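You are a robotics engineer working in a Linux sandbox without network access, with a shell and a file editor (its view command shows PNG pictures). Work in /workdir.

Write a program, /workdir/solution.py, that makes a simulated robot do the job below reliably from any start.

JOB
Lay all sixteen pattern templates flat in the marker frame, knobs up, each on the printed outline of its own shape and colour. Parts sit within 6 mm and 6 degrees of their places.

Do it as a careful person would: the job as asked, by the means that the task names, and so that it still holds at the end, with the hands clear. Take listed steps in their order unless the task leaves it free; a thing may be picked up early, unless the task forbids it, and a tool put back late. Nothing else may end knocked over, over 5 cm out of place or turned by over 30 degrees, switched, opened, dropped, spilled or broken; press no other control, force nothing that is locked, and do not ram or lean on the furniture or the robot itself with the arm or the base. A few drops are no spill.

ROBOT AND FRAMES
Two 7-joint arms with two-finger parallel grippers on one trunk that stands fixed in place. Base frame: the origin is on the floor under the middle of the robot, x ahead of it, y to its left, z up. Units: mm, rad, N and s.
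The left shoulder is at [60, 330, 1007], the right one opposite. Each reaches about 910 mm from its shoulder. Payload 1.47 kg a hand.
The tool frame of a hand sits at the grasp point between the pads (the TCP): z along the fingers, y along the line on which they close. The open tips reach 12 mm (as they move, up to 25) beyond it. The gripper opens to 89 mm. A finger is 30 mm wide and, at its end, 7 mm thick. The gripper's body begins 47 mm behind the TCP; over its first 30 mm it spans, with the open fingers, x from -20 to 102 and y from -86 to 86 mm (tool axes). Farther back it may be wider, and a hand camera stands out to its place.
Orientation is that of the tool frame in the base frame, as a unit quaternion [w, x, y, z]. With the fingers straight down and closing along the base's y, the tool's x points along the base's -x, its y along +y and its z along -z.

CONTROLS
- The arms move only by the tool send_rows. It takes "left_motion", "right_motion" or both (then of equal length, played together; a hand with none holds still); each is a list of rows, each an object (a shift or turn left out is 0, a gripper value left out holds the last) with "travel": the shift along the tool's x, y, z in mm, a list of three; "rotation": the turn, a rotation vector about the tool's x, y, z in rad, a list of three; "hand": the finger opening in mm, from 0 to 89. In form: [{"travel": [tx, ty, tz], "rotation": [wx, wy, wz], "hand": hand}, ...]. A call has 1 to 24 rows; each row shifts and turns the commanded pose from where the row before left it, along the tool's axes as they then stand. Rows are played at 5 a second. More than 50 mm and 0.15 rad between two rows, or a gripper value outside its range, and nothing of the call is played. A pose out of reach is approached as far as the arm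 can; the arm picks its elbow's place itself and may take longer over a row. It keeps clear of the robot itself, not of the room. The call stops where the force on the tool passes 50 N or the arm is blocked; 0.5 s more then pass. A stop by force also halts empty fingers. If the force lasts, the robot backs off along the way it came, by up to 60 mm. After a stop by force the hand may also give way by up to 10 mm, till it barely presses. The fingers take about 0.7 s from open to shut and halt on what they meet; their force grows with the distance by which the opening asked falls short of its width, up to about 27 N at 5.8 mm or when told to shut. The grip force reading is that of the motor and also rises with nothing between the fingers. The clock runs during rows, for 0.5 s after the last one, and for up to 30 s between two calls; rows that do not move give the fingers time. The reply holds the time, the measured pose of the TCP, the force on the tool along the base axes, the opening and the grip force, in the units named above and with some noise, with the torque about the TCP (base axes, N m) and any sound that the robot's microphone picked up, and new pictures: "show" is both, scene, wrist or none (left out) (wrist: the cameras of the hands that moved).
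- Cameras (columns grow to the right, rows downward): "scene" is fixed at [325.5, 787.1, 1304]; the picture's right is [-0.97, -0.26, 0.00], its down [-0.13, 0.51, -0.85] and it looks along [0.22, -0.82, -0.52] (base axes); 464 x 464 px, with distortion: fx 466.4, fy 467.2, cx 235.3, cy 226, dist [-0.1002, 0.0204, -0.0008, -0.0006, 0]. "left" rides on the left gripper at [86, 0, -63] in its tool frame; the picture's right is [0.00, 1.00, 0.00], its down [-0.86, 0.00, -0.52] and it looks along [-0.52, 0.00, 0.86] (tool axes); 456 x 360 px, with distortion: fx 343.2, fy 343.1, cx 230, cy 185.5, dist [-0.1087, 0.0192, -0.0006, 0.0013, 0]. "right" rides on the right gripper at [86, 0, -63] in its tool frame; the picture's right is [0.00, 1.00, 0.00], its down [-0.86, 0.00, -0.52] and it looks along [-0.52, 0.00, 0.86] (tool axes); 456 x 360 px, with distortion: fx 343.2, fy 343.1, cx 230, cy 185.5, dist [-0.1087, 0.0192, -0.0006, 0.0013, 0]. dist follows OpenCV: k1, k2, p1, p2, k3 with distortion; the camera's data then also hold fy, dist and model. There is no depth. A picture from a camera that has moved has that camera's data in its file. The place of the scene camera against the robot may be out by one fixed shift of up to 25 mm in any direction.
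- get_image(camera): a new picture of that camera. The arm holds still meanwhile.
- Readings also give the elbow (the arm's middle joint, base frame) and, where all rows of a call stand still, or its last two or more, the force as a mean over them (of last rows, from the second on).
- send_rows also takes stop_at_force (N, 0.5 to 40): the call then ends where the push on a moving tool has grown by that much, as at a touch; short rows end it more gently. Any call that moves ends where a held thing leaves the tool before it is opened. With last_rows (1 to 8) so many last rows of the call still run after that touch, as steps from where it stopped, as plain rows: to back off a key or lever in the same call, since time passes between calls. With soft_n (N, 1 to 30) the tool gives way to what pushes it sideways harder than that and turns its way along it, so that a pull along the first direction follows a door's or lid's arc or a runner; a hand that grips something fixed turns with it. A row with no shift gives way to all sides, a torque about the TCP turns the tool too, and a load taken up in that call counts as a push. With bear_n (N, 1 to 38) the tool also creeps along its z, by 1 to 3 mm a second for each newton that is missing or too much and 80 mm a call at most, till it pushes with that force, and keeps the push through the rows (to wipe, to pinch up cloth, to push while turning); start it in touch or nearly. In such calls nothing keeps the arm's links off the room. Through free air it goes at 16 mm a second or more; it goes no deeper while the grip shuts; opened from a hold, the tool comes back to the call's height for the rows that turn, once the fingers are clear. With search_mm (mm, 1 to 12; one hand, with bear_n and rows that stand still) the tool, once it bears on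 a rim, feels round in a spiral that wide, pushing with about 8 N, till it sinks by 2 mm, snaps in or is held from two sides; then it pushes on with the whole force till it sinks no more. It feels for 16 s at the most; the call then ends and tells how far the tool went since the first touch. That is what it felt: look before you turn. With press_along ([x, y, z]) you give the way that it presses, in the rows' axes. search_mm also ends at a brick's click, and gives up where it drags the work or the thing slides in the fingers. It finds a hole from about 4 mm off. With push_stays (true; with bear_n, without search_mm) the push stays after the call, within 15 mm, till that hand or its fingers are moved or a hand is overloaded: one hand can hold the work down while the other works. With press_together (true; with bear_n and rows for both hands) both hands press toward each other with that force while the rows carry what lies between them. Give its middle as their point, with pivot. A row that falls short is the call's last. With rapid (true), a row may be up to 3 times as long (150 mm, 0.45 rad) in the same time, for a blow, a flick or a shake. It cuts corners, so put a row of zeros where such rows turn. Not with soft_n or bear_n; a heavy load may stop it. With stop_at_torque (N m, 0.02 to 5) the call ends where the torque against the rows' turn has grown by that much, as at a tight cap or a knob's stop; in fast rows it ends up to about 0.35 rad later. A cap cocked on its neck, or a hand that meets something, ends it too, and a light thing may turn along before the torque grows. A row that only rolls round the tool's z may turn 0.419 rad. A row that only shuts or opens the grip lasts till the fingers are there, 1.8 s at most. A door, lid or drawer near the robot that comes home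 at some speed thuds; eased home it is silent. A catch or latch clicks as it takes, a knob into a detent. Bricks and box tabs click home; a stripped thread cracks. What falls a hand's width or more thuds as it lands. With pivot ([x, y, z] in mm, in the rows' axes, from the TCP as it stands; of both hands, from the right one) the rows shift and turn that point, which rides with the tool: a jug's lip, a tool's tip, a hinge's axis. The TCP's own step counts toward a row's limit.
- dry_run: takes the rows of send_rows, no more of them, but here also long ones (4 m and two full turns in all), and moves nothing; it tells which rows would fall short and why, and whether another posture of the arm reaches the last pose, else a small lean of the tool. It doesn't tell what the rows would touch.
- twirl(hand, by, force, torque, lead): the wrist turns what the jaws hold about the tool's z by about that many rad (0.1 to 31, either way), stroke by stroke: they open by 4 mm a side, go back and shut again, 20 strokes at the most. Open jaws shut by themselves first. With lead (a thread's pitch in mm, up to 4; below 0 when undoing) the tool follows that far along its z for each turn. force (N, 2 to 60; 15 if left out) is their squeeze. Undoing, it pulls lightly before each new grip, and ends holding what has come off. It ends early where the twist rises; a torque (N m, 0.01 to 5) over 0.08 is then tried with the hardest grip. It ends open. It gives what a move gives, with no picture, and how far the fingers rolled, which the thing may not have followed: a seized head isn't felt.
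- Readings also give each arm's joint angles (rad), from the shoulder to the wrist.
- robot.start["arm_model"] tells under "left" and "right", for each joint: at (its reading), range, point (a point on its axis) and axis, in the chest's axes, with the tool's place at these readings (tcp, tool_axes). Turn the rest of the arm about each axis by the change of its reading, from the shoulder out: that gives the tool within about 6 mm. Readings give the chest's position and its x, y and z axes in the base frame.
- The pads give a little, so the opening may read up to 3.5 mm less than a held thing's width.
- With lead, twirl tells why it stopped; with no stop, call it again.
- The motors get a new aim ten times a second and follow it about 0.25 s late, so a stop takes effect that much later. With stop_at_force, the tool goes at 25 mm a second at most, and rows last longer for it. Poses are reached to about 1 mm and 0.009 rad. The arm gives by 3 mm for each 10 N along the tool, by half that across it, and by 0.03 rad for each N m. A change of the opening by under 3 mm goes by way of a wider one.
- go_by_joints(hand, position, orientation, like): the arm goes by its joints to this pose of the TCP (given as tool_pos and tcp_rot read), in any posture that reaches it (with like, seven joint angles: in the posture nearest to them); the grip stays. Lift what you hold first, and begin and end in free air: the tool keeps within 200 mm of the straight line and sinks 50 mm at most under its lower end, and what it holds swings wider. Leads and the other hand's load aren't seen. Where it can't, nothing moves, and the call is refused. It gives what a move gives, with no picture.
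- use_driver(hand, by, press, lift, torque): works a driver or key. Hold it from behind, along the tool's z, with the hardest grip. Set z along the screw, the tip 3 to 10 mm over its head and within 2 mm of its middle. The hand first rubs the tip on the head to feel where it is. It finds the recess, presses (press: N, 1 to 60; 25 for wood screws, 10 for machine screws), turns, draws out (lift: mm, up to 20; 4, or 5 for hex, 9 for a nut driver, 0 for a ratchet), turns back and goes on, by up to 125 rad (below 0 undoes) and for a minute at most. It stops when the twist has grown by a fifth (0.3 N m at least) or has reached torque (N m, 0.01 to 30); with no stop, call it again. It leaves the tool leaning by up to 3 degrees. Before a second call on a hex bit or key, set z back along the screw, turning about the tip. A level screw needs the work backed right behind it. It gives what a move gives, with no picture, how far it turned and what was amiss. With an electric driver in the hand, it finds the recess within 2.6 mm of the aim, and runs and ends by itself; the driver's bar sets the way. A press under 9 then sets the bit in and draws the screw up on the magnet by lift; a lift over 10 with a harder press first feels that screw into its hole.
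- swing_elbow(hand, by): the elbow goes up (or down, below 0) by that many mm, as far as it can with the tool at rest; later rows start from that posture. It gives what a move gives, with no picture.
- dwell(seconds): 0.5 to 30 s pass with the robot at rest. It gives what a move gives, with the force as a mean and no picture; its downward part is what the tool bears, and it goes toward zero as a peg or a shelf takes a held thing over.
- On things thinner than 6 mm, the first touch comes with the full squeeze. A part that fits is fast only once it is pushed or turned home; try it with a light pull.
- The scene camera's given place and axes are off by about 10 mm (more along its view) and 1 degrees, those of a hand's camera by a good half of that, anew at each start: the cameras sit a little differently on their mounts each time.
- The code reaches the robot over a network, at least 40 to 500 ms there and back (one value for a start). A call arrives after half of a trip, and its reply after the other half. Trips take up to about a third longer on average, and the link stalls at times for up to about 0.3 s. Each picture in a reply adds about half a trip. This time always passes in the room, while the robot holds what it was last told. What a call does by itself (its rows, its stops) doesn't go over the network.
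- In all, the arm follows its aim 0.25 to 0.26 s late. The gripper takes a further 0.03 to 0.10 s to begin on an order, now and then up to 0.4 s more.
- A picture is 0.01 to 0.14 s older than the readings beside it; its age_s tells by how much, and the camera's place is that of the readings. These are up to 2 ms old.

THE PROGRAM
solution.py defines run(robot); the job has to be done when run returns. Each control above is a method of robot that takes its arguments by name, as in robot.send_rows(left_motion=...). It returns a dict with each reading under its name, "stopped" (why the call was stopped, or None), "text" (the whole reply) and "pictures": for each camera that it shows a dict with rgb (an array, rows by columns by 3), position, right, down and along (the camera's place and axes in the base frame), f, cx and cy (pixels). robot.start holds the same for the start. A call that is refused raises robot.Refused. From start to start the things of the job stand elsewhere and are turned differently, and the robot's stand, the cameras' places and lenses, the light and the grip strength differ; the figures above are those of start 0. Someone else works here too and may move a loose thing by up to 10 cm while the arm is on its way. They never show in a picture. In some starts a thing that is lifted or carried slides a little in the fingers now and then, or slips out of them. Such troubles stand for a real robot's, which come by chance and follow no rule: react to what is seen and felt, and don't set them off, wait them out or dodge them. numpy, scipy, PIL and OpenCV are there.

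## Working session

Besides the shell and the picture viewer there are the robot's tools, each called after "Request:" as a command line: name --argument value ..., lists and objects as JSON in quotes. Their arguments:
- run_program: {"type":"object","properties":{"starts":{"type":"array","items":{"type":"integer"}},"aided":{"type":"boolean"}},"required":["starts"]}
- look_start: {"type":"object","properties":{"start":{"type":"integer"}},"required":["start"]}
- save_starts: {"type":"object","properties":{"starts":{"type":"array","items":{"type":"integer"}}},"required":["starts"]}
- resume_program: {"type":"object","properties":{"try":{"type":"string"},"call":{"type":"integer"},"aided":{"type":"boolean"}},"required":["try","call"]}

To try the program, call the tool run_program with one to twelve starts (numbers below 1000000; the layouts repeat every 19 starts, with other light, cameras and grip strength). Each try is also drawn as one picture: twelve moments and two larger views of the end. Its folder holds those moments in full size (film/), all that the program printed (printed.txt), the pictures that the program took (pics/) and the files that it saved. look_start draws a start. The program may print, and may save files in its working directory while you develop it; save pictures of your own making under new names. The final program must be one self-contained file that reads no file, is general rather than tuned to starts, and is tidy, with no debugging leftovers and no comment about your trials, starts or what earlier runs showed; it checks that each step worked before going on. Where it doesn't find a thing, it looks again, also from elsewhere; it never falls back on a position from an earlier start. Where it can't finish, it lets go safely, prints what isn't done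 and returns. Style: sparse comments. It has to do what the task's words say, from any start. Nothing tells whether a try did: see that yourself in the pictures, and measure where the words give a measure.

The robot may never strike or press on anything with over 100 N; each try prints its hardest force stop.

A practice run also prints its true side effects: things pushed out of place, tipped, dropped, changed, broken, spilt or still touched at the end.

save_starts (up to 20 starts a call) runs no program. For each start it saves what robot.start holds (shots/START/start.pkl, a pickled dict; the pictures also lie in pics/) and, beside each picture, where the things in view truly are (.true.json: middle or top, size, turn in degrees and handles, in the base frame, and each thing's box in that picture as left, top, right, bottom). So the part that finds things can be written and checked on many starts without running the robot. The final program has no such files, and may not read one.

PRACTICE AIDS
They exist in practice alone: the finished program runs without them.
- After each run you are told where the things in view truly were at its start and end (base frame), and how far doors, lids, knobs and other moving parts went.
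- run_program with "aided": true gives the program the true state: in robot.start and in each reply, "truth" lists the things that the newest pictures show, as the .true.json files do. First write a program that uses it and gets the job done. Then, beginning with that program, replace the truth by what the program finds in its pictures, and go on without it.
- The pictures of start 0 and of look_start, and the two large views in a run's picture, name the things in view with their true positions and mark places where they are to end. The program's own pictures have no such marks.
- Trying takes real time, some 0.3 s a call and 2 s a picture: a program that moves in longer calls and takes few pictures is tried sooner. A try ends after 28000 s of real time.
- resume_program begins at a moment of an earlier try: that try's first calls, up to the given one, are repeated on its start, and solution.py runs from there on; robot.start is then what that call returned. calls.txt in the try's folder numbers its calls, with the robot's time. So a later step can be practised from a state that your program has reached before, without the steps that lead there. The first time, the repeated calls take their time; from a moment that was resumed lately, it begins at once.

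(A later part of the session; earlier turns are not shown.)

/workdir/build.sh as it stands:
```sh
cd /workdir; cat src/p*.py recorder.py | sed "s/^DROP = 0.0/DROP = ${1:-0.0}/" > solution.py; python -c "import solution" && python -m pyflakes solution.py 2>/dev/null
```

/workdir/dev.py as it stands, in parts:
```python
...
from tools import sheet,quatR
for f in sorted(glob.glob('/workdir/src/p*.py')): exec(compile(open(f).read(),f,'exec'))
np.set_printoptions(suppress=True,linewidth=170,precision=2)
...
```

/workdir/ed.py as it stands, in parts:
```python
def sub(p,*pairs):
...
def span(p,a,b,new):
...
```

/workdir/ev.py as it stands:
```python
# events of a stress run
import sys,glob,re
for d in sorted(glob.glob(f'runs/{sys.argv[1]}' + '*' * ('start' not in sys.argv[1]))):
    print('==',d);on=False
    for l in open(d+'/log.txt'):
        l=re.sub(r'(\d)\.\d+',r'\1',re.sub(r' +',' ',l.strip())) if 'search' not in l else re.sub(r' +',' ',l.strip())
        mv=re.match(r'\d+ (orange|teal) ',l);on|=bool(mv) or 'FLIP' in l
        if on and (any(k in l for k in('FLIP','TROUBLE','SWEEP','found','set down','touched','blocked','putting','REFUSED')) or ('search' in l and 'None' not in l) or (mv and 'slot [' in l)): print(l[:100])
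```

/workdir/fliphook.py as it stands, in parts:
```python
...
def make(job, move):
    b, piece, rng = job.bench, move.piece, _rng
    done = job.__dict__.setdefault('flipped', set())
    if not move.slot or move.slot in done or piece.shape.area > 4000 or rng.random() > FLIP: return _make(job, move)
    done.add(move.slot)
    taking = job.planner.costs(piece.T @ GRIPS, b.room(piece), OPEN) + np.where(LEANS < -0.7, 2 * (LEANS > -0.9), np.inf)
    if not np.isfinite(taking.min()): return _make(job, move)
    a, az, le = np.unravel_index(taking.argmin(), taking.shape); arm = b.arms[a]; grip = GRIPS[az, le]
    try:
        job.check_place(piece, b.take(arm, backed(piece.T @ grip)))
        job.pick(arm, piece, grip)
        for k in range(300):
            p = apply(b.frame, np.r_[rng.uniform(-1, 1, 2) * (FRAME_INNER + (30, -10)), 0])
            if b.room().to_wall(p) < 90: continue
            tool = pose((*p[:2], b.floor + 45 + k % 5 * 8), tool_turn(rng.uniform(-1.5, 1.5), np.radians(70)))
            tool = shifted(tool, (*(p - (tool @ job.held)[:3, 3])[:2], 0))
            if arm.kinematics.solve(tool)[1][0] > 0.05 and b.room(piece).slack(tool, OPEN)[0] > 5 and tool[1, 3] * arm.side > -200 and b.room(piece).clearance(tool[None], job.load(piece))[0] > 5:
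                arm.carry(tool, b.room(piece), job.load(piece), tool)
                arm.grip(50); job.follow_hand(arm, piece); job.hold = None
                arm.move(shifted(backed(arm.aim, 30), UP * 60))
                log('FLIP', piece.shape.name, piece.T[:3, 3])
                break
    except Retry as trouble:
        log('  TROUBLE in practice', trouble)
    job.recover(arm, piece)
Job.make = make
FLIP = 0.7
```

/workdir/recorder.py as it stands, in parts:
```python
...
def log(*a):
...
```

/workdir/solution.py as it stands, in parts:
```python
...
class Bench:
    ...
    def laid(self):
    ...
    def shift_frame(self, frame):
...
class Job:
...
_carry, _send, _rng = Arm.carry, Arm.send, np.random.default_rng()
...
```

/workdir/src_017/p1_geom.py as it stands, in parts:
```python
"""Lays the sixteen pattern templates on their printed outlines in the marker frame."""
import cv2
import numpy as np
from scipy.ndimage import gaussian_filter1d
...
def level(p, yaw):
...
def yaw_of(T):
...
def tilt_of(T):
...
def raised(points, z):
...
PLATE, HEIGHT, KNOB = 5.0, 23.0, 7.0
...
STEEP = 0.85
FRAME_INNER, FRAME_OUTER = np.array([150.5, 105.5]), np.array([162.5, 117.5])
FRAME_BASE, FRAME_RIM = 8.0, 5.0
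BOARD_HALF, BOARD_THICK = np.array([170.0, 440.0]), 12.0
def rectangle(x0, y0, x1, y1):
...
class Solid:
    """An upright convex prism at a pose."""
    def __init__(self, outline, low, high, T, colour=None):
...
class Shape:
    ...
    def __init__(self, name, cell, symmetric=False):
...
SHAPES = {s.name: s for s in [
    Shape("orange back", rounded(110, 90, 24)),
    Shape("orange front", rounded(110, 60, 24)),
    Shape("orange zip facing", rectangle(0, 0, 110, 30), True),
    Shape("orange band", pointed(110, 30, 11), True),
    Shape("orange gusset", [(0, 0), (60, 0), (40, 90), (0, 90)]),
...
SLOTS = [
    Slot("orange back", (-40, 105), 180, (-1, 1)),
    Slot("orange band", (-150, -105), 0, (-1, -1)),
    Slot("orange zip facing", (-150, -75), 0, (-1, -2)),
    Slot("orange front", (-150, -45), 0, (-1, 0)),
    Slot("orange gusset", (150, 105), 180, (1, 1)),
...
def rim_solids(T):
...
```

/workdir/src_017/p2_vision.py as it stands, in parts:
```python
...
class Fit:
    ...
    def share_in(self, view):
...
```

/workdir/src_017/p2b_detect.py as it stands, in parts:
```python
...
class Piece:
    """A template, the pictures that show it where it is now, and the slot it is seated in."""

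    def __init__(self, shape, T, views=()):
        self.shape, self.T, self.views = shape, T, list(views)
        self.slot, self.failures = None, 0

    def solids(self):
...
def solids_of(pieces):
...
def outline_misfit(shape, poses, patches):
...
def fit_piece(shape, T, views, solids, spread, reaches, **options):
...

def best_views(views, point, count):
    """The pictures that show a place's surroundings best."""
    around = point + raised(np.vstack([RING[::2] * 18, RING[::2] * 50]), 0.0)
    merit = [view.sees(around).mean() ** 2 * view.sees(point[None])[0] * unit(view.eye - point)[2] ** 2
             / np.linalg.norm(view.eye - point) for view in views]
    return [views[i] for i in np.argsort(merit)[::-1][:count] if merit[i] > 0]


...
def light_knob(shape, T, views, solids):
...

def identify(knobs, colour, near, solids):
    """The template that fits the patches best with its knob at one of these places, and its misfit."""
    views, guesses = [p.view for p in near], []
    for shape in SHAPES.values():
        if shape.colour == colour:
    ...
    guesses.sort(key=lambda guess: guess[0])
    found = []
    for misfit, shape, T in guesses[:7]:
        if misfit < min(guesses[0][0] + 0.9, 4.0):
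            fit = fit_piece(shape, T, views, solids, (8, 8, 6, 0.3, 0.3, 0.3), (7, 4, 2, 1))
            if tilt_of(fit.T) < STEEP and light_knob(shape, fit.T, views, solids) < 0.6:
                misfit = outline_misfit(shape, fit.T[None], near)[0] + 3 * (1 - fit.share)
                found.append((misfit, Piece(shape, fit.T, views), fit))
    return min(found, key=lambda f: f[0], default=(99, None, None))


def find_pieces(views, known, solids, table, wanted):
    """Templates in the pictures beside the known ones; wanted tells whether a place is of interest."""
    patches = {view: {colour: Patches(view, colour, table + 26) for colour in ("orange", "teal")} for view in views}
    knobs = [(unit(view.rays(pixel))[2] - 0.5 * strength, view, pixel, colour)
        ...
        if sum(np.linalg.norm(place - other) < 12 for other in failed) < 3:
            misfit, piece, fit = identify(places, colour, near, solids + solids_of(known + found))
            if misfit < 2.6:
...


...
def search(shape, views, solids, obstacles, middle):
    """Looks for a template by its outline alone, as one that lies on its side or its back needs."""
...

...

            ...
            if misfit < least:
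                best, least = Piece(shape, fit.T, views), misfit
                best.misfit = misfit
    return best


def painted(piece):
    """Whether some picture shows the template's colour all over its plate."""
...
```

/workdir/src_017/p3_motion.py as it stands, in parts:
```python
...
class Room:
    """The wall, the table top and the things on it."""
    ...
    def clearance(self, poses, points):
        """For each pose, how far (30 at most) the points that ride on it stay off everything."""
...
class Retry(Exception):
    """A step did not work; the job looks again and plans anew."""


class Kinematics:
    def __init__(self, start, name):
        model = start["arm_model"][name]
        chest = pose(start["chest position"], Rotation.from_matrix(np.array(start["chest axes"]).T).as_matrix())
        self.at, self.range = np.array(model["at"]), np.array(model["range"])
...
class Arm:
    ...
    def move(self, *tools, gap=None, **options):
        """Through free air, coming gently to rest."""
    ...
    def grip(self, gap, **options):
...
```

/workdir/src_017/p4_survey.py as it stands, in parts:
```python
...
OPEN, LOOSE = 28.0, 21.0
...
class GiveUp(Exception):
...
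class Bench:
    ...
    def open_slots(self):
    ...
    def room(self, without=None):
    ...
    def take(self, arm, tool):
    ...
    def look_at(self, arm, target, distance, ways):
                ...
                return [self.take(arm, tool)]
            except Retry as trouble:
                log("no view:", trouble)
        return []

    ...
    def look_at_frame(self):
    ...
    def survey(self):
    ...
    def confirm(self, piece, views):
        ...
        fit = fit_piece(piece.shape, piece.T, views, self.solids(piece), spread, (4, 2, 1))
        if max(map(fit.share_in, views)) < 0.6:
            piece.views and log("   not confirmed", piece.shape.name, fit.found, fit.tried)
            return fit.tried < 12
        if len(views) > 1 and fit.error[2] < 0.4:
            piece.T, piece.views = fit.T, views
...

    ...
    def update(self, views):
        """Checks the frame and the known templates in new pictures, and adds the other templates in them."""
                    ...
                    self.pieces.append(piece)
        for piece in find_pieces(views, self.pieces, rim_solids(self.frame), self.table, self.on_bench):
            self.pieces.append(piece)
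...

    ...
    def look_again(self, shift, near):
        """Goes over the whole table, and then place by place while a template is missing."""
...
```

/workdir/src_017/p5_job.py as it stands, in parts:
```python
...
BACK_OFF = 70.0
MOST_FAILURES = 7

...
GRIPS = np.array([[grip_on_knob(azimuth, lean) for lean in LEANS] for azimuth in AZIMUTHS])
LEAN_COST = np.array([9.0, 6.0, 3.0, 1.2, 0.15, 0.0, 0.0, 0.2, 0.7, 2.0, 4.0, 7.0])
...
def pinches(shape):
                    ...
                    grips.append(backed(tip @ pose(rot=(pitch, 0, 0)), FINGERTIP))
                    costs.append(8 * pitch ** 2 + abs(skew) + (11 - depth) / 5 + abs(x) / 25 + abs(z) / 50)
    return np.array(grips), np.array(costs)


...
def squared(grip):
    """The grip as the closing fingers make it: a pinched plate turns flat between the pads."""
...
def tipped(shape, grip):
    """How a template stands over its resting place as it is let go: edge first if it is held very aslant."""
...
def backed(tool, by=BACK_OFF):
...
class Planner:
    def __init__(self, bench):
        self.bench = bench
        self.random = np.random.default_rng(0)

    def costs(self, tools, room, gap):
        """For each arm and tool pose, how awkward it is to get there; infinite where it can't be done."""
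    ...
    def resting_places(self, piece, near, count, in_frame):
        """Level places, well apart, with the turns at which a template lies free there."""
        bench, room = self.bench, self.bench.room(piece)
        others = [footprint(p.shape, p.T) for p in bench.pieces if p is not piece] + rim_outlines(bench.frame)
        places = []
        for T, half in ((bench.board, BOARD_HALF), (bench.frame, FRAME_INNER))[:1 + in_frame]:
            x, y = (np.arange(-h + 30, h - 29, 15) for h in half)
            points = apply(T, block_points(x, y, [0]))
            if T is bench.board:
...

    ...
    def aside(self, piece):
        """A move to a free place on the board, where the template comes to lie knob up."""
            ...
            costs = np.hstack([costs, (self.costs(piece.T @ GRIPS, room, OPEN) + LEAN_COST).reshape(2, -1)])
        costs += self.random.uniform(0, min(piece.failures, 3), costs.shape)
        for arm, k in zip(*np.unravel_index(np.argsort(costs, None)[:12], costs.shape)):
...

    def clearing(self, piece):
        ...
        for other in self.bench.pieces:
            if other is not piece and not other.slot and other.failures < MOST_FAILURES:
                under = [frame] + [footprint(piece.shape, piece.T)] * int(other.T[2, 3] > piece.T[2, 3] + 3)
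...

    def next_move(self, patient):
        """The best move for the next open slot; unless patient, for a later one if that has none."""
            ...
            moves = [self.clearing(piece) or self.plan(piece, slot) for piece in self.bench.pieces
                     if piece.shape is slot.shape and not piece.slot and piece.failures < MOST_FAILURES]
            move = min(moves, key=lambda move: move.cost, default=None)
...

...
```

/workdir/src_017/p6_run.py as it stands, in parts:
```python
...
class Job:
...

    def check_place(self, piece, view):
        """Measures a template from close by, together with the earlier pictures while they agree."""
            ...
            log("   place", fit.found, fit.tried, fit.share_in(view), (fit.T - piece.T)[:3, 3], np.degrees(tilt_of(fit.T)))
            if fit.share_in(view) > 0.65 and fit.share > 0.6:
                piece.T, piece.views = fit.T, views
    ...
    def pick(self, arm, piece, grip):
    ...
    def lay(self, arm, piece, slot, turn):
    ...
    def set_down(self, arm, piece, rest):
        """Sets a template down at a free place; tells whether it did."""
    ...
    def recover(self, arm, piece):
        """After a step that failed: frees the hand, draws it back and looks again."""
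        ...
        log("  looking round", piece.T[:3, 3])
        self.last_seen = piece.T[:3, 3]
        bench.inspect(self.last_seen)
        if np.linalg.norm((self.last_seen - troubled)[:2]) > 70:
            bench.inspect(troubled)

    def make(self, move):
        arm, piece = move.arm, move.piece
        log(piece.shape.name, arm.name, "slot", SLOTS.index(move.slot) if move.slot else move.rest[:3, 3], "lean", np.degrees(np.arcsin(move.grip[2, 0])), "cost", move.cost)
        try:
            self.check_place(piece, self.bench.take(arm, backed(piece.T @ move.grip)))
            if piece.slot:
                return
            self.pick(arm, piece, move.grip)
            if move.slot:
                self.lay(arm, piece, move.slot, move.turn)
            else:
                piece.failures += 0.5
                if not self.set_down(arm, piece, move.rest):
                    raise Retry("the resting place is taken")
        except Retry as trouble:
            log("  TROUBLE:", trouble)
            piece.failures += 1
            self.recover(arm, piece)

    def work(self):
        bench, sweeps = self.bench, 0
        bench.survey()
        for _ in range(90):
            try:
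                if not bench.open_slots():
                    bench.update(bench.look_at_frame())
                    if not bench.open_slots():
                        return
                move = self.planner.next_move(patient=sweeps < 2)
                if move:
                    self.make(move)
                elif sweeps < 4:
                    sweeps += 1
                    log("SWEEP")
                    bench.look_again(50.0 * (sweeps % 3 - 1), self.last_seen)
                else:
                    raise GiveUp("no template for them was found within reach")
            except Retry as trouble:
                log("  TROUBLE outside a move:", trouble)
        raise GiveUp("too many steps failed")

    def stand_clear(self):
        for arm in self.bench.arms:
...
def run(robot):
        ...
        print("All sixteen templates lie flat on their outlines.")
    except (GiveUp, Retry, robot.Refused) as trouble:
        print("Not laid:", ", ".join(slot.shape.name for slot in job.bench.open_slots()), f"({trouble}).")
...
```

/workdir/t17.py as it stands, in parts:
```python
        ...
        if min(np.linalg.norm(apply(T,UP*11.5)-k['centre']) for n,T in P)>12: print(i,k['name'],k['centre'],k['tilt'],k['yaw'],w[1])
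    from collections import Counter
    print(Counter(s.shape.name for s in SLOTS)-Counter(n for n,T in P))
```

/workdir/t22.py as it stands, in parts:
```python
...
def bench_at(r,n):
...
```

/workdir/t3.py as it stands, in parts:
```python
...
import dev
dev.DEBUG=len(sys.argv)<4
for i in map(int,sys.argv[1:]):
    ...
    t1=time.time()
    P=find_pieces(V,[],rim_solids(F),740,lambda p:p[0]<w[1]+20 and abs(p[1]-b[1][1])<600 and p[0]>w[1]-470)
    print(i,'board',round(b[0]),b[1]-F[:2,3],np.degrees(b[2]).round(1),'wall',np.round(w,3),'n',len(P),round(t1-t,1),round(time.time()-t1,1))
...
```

```bash
cd /workdir && cat > /tmp/e.py <<'EOF'
from ed import *
sub('src/p1_geom.py',
 ('import cv2\n','from collections import Counter\n\nimport cv2\n'))
sub('src/p2b_detect.py',
 ('''    def __init__(self, shape, T, views=()):
        self.shape, self.T, self.views = shape, T, list(views)
        self.slot, self.failures = None, 0
''','''    def __init__(self, shape, T, views=()):
        self.shape, self.T, self.views, self.slot = shape, T, list(views), None
'''),
 ('''def best_views(views, point, count):''','''def best_turned(shape, fit, views, solids):
    """A poor fit may be turned wrongly about the knob, if the outline barely shows."""
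    fits = [fit]
    if fit.share < 0.8 and tilt_of(fit.T) < STEEP:
        fits += [fit_piece(shape, fit.T @ level((0, 0, 0), yaw), views, solids, (3, 3, 3, 0.1, 0.1, 0.3), (5, 3, 2, 1))
                 for yaw in np.radians(np.arange(30, 360, 30))]
    return max(fits, key=lambda other: other.found / (other.tried + 20) + 0.1 * (other is fit))


def best_views(views, point, count):'''),
 ('''def identify(knobs, colour, near, solids):
    """The template that fits the patches best with its knob at one of these places, and its misfit."""
    views, guesses = [p.view for p in near], []
''','''def identify(knobs, colour, near, solids, room):
    """The template that fits the patches best with its knob at one of these places, and its misfit."""
    views, guesses = [p.view for p in near], []

    def rated(shape, fit):
        if tilt_of(fit.T) > STEEP or light_knob(shape, fit.T, views, solids) >= 0.6:
            return 99, shape, fit
        sunk = max(0, -room.clearance(fit.T[None], raised(shape.rim, PLATE / 2))[0])
        return outline_misfit(shape, fit.T[None], near)[0] + 3 * (1 - fit.share) + 0.5 * sunk, shape, fit

'''),
 ('''    found = []
    for misfit, shape, T in guesses[:7]:
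        if misfit < min(guesses[0][0] + 0.9, 4.0):
            fit = fit_piece(shape, T, views, solids, (8, 8, 6, 0.3, 0.3, 0.3), (7, 4, 2, 1))
            if tilt_of(fit.T) < STEEP and light_knob(shape, fit.T, views, solids) < 0.6:
                misfit = outline_misfit(shape, fit.T[None], near)[0] + 3 * (1 - fit.share)
                found.append((misfit, Piece(shape, fit.T, views), fit))
    return min(found, key=lambda f: f[0], default=(99, None, None))
''','''    found = [rated(shape, fit_piece(shape, T, views, solids, (8, 8, 6, 0.3, 0.3, 0.3), (7, 4, 2, 1)))
             for misfit, shape, T in guesses[:7] if misfit < min(guesses[0][0] + 0.9, 4.0)]
    misfit, shape, fit = min(found, key=lambda f: f[0], default=(99, None, None))
    if misfit < 5:
        misfit, shape, fit = min((misfit, shape, fit), rated(shape, best_turned(shape, fit, views, solids)),
                                 key=lambda f: f[0])
    return misfit, fit and Piece(shape, fit.T, views), fit
'''),
 ('''def find_pieces(views, known, solids, table, wanted):
    """Templates in the pictures beside the known ones; wanted tells whether a place is of interest."""
''','''def find_pieces(views, known, solids, room, wanted):
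    """Templates in the pictures beside the known ones; wanted tells whether a place is of interest."""
    table = room.table
'''),
 ('solids + solids_of(known + found))','solids + solids_of(known + found), room)'),
 ('''                best, least = Piece(shape, fit.T, views), misfit
                best.misfit = misfit
    return best
''','''                best, least = fit, misfit
    piece = best and Piece(shape, best_turned(shape, best, views, solids).T, views)
    if piece: piece.misfit = least
    return piece
'''),
 ('''                    costs.append(''' if False else 'def painted(piece):','def painted(piece):'))
sub('src/p4_survey.py',
 ('rim_solids(self.frame), self.table, self.on_bench)','rim_solids(self.frame), self.room(), self.on_bench)'),
 ('''        if max(map(fit.share_in, views)) < 0.6:
            piece.views and log("   not confirmed", piece.shape.name, fit.found, fit.tried)
            return fit.tried < 12
''','''        share = max(map(fit.share_in, views))
        if share < 0.6:
            piece.views and log("   not confirmed", piece.shape.name, fit.found, fit.tried, share)
            return fit.tried < 12 or (share > 0.4 and not piece.slot)
'''))
sub('src/p5_job.py',
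 ('MOST_FAILURES = 7','MOST_FAILURES = 10'),
 ('''                    costs.append(8 * pitch ** 2 + abs(skew) + (11 - depth) / 5 + abs(x) / 25 + abs(z) / 50)
''','''                    costs.append(8 * pitch ** 2 + abs(skew) + (11 - depth) / 5 + abs(x) / 25 + abs(z) / 50
                                 + tipped(shape, squared(grips[-1]))[2, 3] / 10)
'''),
 ('''        self.random = np.random.default_rng(0)
''','''        self.random = np.random.default_rng(0)
        self.failures = Counter()
'''),
 ('''        bench, room = self.bench, self.bench.room(piece)
        taking = self.costs(piece.T @ GRIPS, room, OPEN) + LEAN_COST
        if tilt_of(piece.T) > STEEP or not np.isfinite(taking.min()):
            return self.aside(piece)
        taking += self.random.uniform(0, min(piece.failures, 3) * 1.5, taking.shape)
''','''        bench, room, failures = self.bench, self.bench.room(piece), self.failures[piece.shape]
        taking = self.costs(piece.T @ GRIPS, room, OPEN) + LEAN_COST
        perched = tilt_of(piece.T) > 0.01 or piece.T[2, 3] > bench.floor + 2
        if tilt_of(piece.T) > STEEP or not np.isfinite(taking.min()) or (perched and failures > 2):
            return self.aside(piece)
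        taking += self.random.uniform(0, min(failures, 3) * 1.5, taking.shape)
'''),
 ('min(piece.failures, 3), costs.shape)','min(self.failures[piece.shape], 3), costs.shape)'),
 ('other.failures < MOST_FAILURES','self.failures[other.shape] < MOST_FAILURES'),
 ('and piece.failures < MOST_FAILURES]','and self.failures[piece.shape] < MOST_FAILURES]'))
sub('src/p6_run.py',
 ('''    def check_place(self, piece, view):''','''    def check_place(self, piece, view, least=0.65):'''),
 ('if fit.share_in(view) > 0.65 and fit.share > 0.6:','if fit.share_in(view) > least and fit.share > least - 0.05:'),
 ('''        self.last_seen = piece.T[:3, 3]
''','''        self.last_seen = piece.T[:3, 3]
        bench.pieces = [other for other in bench.pieces if other is not piece]
'''))
span('src/p6_run.py','    def make(self, move):','    def stand_clear','''    def make(self, move):
        arm, piece, failures = move.arm, move.piece, self.planner.failures
        log(piece.shape.name, arm.name, "slot", SLOTS.index(move.slot) if move.slot else move.rest[:3, 3], "lean", np.degrees(np.arcsin(move.grip[2, 0])), "cost", move.cost)
        least = 0.65 if move.slot or failures[piece.shape] < 2 else 0.45
        failures[piece.shape] += 1
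        self.check_place(piece, self.bench.take(arm, backed(piece.T @ move.grip)), least)
        if piece.slot:
            return
        self.pick(arm, piece, move.grip)
        if move.slot:
            self.lay(arm, piece, move.slot, move.turn)
            failures[piece.shape] = 0
        elif self.set_down(arm, piece, move.rest):
            failures[piece.shape] -= 0.5
        else:
            raise Retry("the resting place is taken")

    def work(self):
        bench, sweeps, unfinished = self.bench, 0, None
        bench.survey()
        for _ in range(120):
            try:
                if unfinished:
                    self.recover(unfinished.arm, unfinished.piece)
                    unfinished = None
                if not bench.open_slots():
                    bench.update(bench.look_at_frame())
                    if not bench.open_slots():
                        return
                unfinished = self.planner.next_move(patient=sweeps < 2)
                if unfinished:
                    self.make(unfinished)
                    unfinished = None
                elif sweeps < 4:
                    sweeps += 1
                    log("SWEEP")
                    bench.look_again(50.0 * (sweeps % 3 - 1), self.last_seen)
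                else:
                    raise GiveUp("no template for them was found within reach")
            except SETBACKS as trouble:
                log("  TROUBLE:", trouble if isinstance(trouble, Retry) else "CRASH " + __import__("traceback").format_exc())
        raise GiveUp("too many steps failed")

''')
sub('src/p6_run.py',
 ('''            except Retry as trouble:
                print(f"The {arm.name}''','''            except SETBACKS as trouble:
                print(f"The {arm.name}'''),
 ('except (GiveUp, Retry, robot.Refused) as trouble:','except (GiveUp, robot.Refused, *SETBACKS) as trouble:'))
sub('src/p3_motion.py',
 ('''    """A step did not work; the job looks again and plans anew."""

''','''    """A step did not work; the job looks again and plans anew."""


# A picture that shows too little can leave a fit without a solution.
SETBACKS = (Retry, ArithmeticError, IndexError, ValueError, cv2.error)

'''))
sub('t3.py',("rim_solids(F),740,lambda","rim_solids(F),Room((w[1]+6,w[2]),740,rim_solids(F)+[Solid(rectangle(*-FRAME_OUTER,*FRAME_OUTER),-FRAME_BASE,0,F),Solid(rectangle(*-BOARD_HALF,*BOARD_HALF),-12,0,level((*b[1],752),b[2]))]),lambda"),
 ("len(sys.argv)<4","len(sys.argv)<3"))
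EOF
PYTHONPATH=. python /tmp/e.py && python t22.py 017_start6:388 017_start5:327; python t25.py 016_start1 016_start2 2>&1 | cut -c1-200
```

```text
== 017_start6:388
   n 15 laid 7 1.0
== 017_start5:327
   unknown [609.99 -32.34 778.24] orange 4.91 orange tab 1
   unknown [610.22 -30.61 772.24] orange 4.32 orange tab 1
   unknown [632.39 -23.24 766.24] orange 99 None 0
   unknown [631.15 -44.31 766.24] orange 7.28 orange tab 0
   unknown [607.22 -35.18 778.24] orange 5.61 orange tab 1
   unknown [632.42 -42.89 766.24] orange 7.67 orange tab 0
   n 15 laid 6 2.7
016_start1 167 orange tab 5.8 (np.float64(1.34), array([489.4 , 165.66, 763.68]), 122)
      0.4 left 46.3 z [ 0.05  0.52 -0.85] sq [0. 1. 0.] tip [-9.5 -4.4  2.5] [-9.5 -4.4  2.5] down [500.01 169.56 795.14] [ 0.53  0.31 -0.79] 52
016_start1 188 orange tab 6.7 (np.float64(1.34), array([485.87, -33.94, 771.97]), 127)
      0.4 left 46.4 z [ 0.5   0.52 -0.7 ] sq [ 0. -1.  0.] tip [ 5.23 -7.16  2.5 ] [ 5.23 -7.16  2.5 ] down [464.67 168.05 797.34] [-0.29  0.54 -0.79] 52
016_start1 231 teal zip facing 2.7 None
016_start1 251 teal gusset 4.0 (np.float64(1.59), array([582.81, 259.91, 763.02]), 117)
      0.6 right 47.0 z [ 0.31  0.36 -0.88] sq [0. 1. 0.] tip [  9.26 -29.48   2.5 ] [  9.26 -29.48   2.5 ] down [599.44 253.83 793.92] [ 0.61  0.1  -0.79] 52
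016_start1 272 teal flap 3.9 (np.float64(0.72), array([ 632.77, -269.25,  762.91]), 121)
      0.7 right 45.5 z [ 0.36 -0.38 -0.85] sq [ 0. -1.  0.] tip [0.   8.67 2.5 ] [0.   8.67 2.5 ] down [ 626.44 -265.12  794.35] [ 0.   -0.61 -0.79] 52
016_start2 179 orange tab 4.9 (np.float64(1.65), array([497.7 , -96.97, 776.18]), 122)
      0.3 right 46.3 z [ 0.14 -0.5  -0.85] sq [ 0. -1.  0.] tip [ 9.5 -4.4  2.5] [ 9.5 -4.4  2.5] down [510.13  69.97 795.1 ] [ 0.31 -0.53 -0.79] 52
016_start2 201 orange tab 5.7 None
016_start2 223 teal band 3.2 (np.float64(0.97), array([ 648.17, -160.33,  770.01]), 108)
      0.6 right 46.1 z [ 0.02  0.32 -0.95] sq [0. 1. 0.] tip [-26.77  -1.5    2.5 ] [-26.77  -1.5    2.5 ] down [584.71  80.15 784.83] [ 0.43 -0.43 -0.79] 52
016_start2 245 teal zip facing 4.1 (np.float64(2.07), array([736.99, 107.54, 759.87]), 105)
      0.7 left 46.0 z [ 0.15 -0.22 -0.96] sq [ 0. -1.  0.] tip [-25.   -1.5   2.5] [-25.   -1.5   2.5] down [685.98 140.42 784.83] [ 0.53  0.31 -0.79] 52
016_start2 288 teal gusset 3.1 (np.float64(0.83), array([ 511.29, -471.83,  763.28]), 117)
      0.5 right 47.3 z [ 0.29  0.46 -0.84] sq [0. 1. 0.] tip [  7.83 -12.03   2.5 ] [  7.83 -12.03   2.5 ] down [ 537.77 -478.85  804.86] [-0.6  -0.11 -0.79] 52
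016_start2 308 teal flap 4.3 (np.float64(0.81), array([ 689.44, -466.11,  763.31]), 121)
      0.6 right 45.5 z [ 0.09 -0.51 -0.86] sq [ 0. -1.  0.] tip [0.   8.67 2.5 ] [0.   8.67 2.5 ] down [ 651.   -470.15  794.31] [ 0.   -0.61 -0.79] 52
```

```bash
cd /workdir && (timeout 560 python t3.py 0 1 2 3 4 5 6 7 8 9 > t3a.txt 2>&1 & timeout 560 python t3.py 10 11 12 13 14 15 16 17 18 > t3b.txt 2>&1; wait); cat t3a.txt t3b.txt | grep -v unknown | cut -c1-170
```

```text
0 board 62770 [12.34 -1.42] -1.0 wall [ 34.37 845.     0.  ] n 16 6.1 24.6
    teal gusset [616.37 391.19 748.02] yaw 56.7 tilt 15.1 mis 0.9 0.99 | ('teal gusset', 56.0, 16, 737.0)
1 board 63749 [11.71 -0.5 ] -1.0 wall [ 33.58 744.5    0.  ] n 16 5.1 18.5
2 board 62238 [11.78 -0.23] 0.0 wall [ 32.44 845.     0.  ] n 16 7.9 27.1
3 board 66884 [10.65 -1.01] 1.5 wall [ 32.34 744.5    0.  ] n 16 6.9 20.1
4 board 61609 [-90.55   8.5 ] -0.5 wall [ 26.45 744.5    0.  ] n 15 5.2 15.0
5 board 62800 [-45.55  29.62] 1.0 wall [ 33.41 845.     0.  ] n 16 6.1 19.6
    orange zip facing [ 448.62 -462.23  751.32] yaw 72.4 tilt 25.8 mis 0.89 0.99 | ('orange zip facing', -106.0, 22, 740.0)
6 board 50362 [-54.05  -5.68] -0.5 wall [ 32.88 744.5    0.  ] n 15 5.8 12.0
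    teal gusset [ 443.37 -503.12  743.88] yaw -155.5 tilt 0.9 mis 0.85 1.0 | ('teal gusset', -156.0, 0, 740.0)
    orange band [355.63 226.62 752.07] yaw -43.4 tilt 4.7 mis 1.16 0.94 | ('orange band', 137.0, 0, 752.0)
7 board 61013 [-41.54   5.92] -1.0 wall [ 30.09 843.5    0.  ] n 16 8.1 19.5
8 board 71418 [10.57  0.66] -1.5 wall [ 32.93 894.5    0.  ] n 16 8.3 23.3
    teal gusset [ 853.76 -407.45  749.74] yaw -20.4 tilt 27.9 mis 1.38 0.96 | ('teal gusset', -23.0, 30, 734.0)
9 board 65676 [12.65  1.47] 0.5 wall [ 31.14 744.5    0.  ] n 16 6.5 19.2
    teal band [340.59 265.11 752.14] yaw -77.7 tilt 4.2 mis 1.61 0.87 | ('teal zip facing', 103.0, 0, 752.0)
10 board 58898 [10.93 -1.12] 1.0 wall [ 31.08 794.     0.  ] n 16 7.5 18.8
11 board 64600 [11.99 -1.93] -1.0 wall [ 32.01 744.5    0.  ] n 16 7.9 19.2
    teal band [707.73  12.87 748.23] yaw -49.8 tilt 13.4 mis 0.87 1.0 | ('teal band', -51.0, 14, 738.0)
12 board 68348 [12.13 -0.72] -0.5 wall [ 33.74 744.5    0.  ] n 16 5.3 28.4
13 board 64968 [11.27  0.8 ] -0.5 wall [ 34.51 744.5    0.  ] n 16 6.3 21.8
14 board 74259 [11.   -1.12] -0.5 wall [ 32.04 845.     0.  ] n 16 7.1 21.9
15 board 63550 [11.49 -1.65] -1.0 wall [ 27.12 794.     0.  ] n 16 9.5 19.8
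16 board 62501 [12.64 -0.04] -3.0 wall [ 30.76 744.5    0.  ] n 15 6.3 22.9
    teal zip facing [ 349.39 -339.32  767.48] yaw 141.3 tilt 10.4 mis 2.53 0.75 | 
17 board 70412 [11.85  0.82] 0.0 wall [ 29.43 744.5    0.  ] n 16 8.1 28.5
18 board 61708 [  8.77 -47.07] 0.0 wall [ 28.8 894.5   0. ] n 16 6.3 19.4
    orange zip facing [ 596.09 -593.99  741.96] yaw 3.6 tilt 4.5 mis 1.12 0.95 | ('orange zip facing', 4.0, 0, 740.0)
```

```bash
cd /workdir && sed -i "s#glob.glob('/workdir/src/p\*.py')#glob.glob('/workdir/'+__import__('os').environ.get('SRC','src')+'/p*.py')#" dev.py && sed "s/rim_solids(F),Room(.*\]),lambda/rim_solids(F),740,lambda/" t3.py | grep -v "pickle.dump" > t3old.py && (SRC=src_017 python t25.py 016_start2:201 | cut -c1-150; SRC=src_017 python t3old.py 4 9 16 | cut -c1-170 ) > a.txt 2>&1 & (cd /workdir; SRC=src_012 python t3old.py 4 9 16 | cut -c1-170; python t3.py 4 | cut -c1-170) > b.txt 2>&1; wait; cat a.txt; echo; cat b.txt; grep -A12 "^201 \|^20[0-9] FLIP" runs/016_start2/log.txt | head -30 | cut -c1-150
```

```text
016_start2 201 orange tab 8.0 None
   unknown [ 448.47 -518.34  748.  ] orange 99 None 0
   unknown [ 503.99 -249.55  766.  ] orange 99 None 1
4 board 61609 [-90.55   8.5 ] -0.5 wall [ 26.45 744.5    0.  ] n 16 6.9 16.8
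   unknown [741.38 154.35 754.  ] orange 5.25 orange tab 1
   unknown [694.6  431.55 766.  ] orange 99 None 0
   unknown [504.62 459.96 790.  ] teal 99 None 1
   unknown [ 679.59 -360.14  754.  ] orange 6.0 orange flap 0
   unknown [621.05 -91.65 784.  ] teal 99 None 1
   unknown [621.23 -62.27 778.  ] teal 99 None 1
9 board 65676 [12.65  1.47] 0.5 wall [ 31.14 744.5    0.  ] n 16 6.7 25.6
    teal zip facing [340.34 263.99 748.62] yaw 102.7 tilt 2.1 mis 0.7 1.0 | ('teal zip facing', 103.0, 0, 752.0)
   unknown [ 331.11 -209.32  760.  ] orange 3.22 orange tab 0
   unknown [ 663.7  -134.92  784.  ] teal 99 None 1
   unknown [ 715.86 -171.85  760.  ] orange 5.79 orange flap 0
   unknown [628.72 396.25 748.  ] orange 99 None 0
16 board 62501 [12.64 -0.04] -3.0 wall [ 30.76 744.5    0.  ] n 15 9.1 20.5
    teal gusset [ 353.6  -353.35  742.37] yaw -127.6 tilt 1.1 mis 1.04 1.0 | ('teal gusset', -128.0, 0, 752.0)

4 board 61609 [-90.55   8.5 ] -0.5 wall [ 26.45 744.5    0.  ] n 16 8.3 15.0
9 board 65676 [12.65  1.47] 0.5 wall [ 31.14 744.5    0.  ] n 16 7.8 10.2
    teal zip facing [340.34 263.99 748.62] yaw 102.7 tilt 2.1 mis 0.7 1.0 | ('teal zip facing', 103.0, 0, 752.0)
16 board 62501 [12.64 -0.04] -3.0 wall [ 30.76 744.5    0.  ] n 15 6.5 17.3
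    teal gusset [ 353.6  -353.36  742.34] yaw -127.7 tilt 1.1 mis 1.04 1.0 | ('teal gusset', -128.0, 0, 752.0)
   unknown [ 448.47 -518.34  748.  ] orange 99 None 0
   unknown [ 342.04 -249.72  760.  ] orange 2.75 orange tab 0
   unknown [ 503.99 -249.55  766.  ] orange 99 None 1
4 board 61609 [-90.55   8.5 ] -0.5 wall [ 26.45 744.5    0.  ] n 15 8.5 19.1
    orange front [ 644.53 -270.95  751.48] yaw 89.5 tilt 1.0 mis 0.48 1.0 | ('orange front', -90.0, 0, 752.0)
    orange back [631.7  340.53 751.07] yaw 179.6 tilt 0.4 mis 0.57 1.0 | ('orange back', 0.0, 0, 752.0)
    orange gusset [415.43  20.11 751.42] yaw 158.4 tilt 0.9 mis 0.73 0.92 | ('orange gusset', 158.0, 0, 752.0)
    orange flap [ 484.27 -515.65  740.17] yaw -45.8 tilt 0.2 mis 0.67 0.98 | ('orange flap', 134.0, 0, 740.0)
    orange gusset [ 479.   -262.56  751.09] yaw -0.7 tilt 1.5 mis 0.51 1.0 | ('orange gusset', 0.0, 0, 752.0)
    orange zip facing [ 358.85 -122.64  751.15] yaw 119.4 tilt 0.1 mis 0.52 1.0 | ('orange zip facing', -61.0, 0, 752.0)
    orange band [423.2  145.03 750.57] yaw 177.2 tilt 0.6 mis 0.48 1.0 | ('orange band', 177.0, 0, 752.0)
    orange tab [384.94 304.96 751.36] yaw -110.6 tilt 0.7 mis 0.78 1.0 | ('orange tab', 70.0, 0, 752.0)
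    teal flap [ 491.75 -361.74  752.21] yaw -142.2 tilt 0.8 mis 0.46 1.0 | ('teal flap', 38.0, 0, 752.0)
    teal front [488.19 251.36 751.38] yaw 163.3 tilt 0.6 mis 0.54 1.0 | ('teal front', -17.0, 0, 752.0)
    teal gusset [571.43 447.98 739.74] yaw 79.8 tilt 0.3 mis 0.59 1.0 | ('teal gusset', 80.0, 0, 740.0)
    teal back [ 613.15 -422.83  751.76] yaw 176.4 tilt 0.4 mis 0.54 1.0 | ('teal back', -4.0, 0, 752.0)
    teal zip facing [398.35 447.2  747.56] yaw 86.1 tilt 8.6 mis 0.6 1.0 | ('teal zip facing', -94.0, 9, 740.0)
    teal gusset [ 718.57 -411.77  740.2 ] yaw -20.3 tilt 0.8 mis 0.65 0.99 | ('teal gusset', -20.0, 0, 740.0)
    teal band [663.31 200.92 751.7 ] yaw 128.2 tilt 1.1 mis 0.66 0.99 | ('teal band', 128.0, 0, 752.0)
201 FLIP orange tab [644.24 -54.2  910.07]
208    frame 484 491 [0.28 0.28] 0.03
208    laid orange back [ 1.02 -1.08 -0.58] 0.22 232 232
208    laid orange zip facing [-1.14 -2.24 -0.23] 0.39 123 123
208    laid orange band [-1.17 -1.06 -0.56] 0.61 59 61
212    place 299 319 0.73 [ 0.11  0.12 -0.4 ] 0.64
216    gripped 13.7 [-1.66 -0.52  0.02]
216    hold 27 53 [-1.15 -0.69  0.  ] [0.04 0.   0.69]
223 FLIP teal band [ 681.05 -151.61  903.21]
230    frame 1567 1609 [0.11 0.09] 0.02
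230    laid orange back [ 1.   -1.15  0.05] 0.18 154 154
230    laid orange band [-1.18 -1.05 -0.62] 0.25 58 60
230    unknown [499.43 -90.2  772.25] orange 3.8 orange flap 0
```

```bash
cd /workdir && cat > /tmp/e.py <<'EOF'
from ed import *
sub('src/p2b_detect.py',('+ 3 * (1 - fit.share) + 0.5 * sunk, shape, fit','+ (3 + 1.5 * sunk) * (1 - fit.share), shape, fit'))
EOF
PYTHONPATH=. python /tmp/e.py; (python t3.py 4 9 16 | cut -c1-170 ) > a.txt 2>&1 & (cd /workdir; python t22.py 017_start5:327; cat > t27.py <<'EOF'
from t22 import *
for a in sys.argv[1:]:
    r,n,name,x,y=a.split(':')
    B,V=bench_at(r,n);B.pieces=[p for p in B.pieces if p.slot or p.shape.name!=name or np.hypot(p.T[0,3]-float(x),p.T[1,3]-float(y))>90]
    t=time.time();q=search(SHAPES[name],V,B.solids(),B.room().solids,np.r_[float(x),float(y),740])
    print(a,round(time.time()-t,1),q and (round(q.misfit,2),q.T[:3,3],np.degrees(yaw_of(q.T)),np.degrees(tilt_of(q.T))))
EOF
python t27.py "017_start6:388:orange tab:434:-76" "017_start5:327:orange tab:610:-32") > b.txt 2>&1; wait; cat a.txt b.txt | grep -v unknown
```

```text
4 board 61609 [-90.55   8.5 ] -0.5 wall [ 26.45 744.5    0.  ] n 16 5.5 10.2
9 board 65676 [12.65  1.47] 0.5 wall [ 31.14 744.5    0.  ] n 16 6.6 6.9
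    teal zip facing [340.34 263.99 748.62] yaw 102.7 tilt 2.1 mis 0.7 1.0 | ('teal zip facing', 103.0, 0, 752.0)
16 board 62501 [12.64 -0.04] -3.0 wall [ 30.76 744.5    0.  ] n 15 3.0 6.6
    teal gusset [ 353.6  -353.35  742.37] yaw -127.6 tilt 1.1 mis 1.04 1.0 | ('teal gusset', -128.0, 0, 752.0)
== 017_start5:327
   n 15 laid 6 6.6
017_start6:388:orange tab:434:-76 9.0 (np.float64(2.63), array([479.23, -96.73, 764.48]), np.float64(84.55335321938976), np.float64(0.23784931254124148))
017_start5:327:orange tab:610:-32 7.7 (np.float64(2.58), array([626.54, -31.47, 777.15]), np.float64(3.9044805150030433), np.float64(105.4027377270338))
```

```bash
cd /workdir && cat > framehook.py <<'EOF'

_make2 = Job.make
def make2(job, move):
    b = job.bench
    done = job.__dict__.setdefault('shifted', set())
    k = len(b.laid())
    if k in (0, 5, 11, 14) and k not in done and _rng.random() < 0.6 and move.slot:
        a = _rng.uniform(0, 6.28); r = _rng.uniform(8, 90)
        d = np.array([-abs(r * np.cos(a)) * 0.6, r * np.sin(a), 0]); y = _rng.uniform(-0.25, 0.25) * r / 90
        log('FRAME practice shift', d, np.degrees(y))
        b.shift_frame(level(b.frame[:3, 3] + d, yaw_of(b.frame) + y))
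    done.add(k)
    return _make2(job, move)
Job.make = make2
EOF
sh build.sh 0.12; cat fliphook.py | sed 's/^FLIP = 0.7/FLIP = 0.25/; s/FRAME_INNER + (30, -10)/FRAME_INNER + (0, -30)/' >> solution.py; cat framehook.py >> solution.py; python -c "import solution"; python -m pyflakes solution.py; sed -i "s/'FLIP','TROUBLE'/'FLIP','FRAME','TROUBLE'/" ev.py
```

```text
python3.13: No module named pyflakes
```

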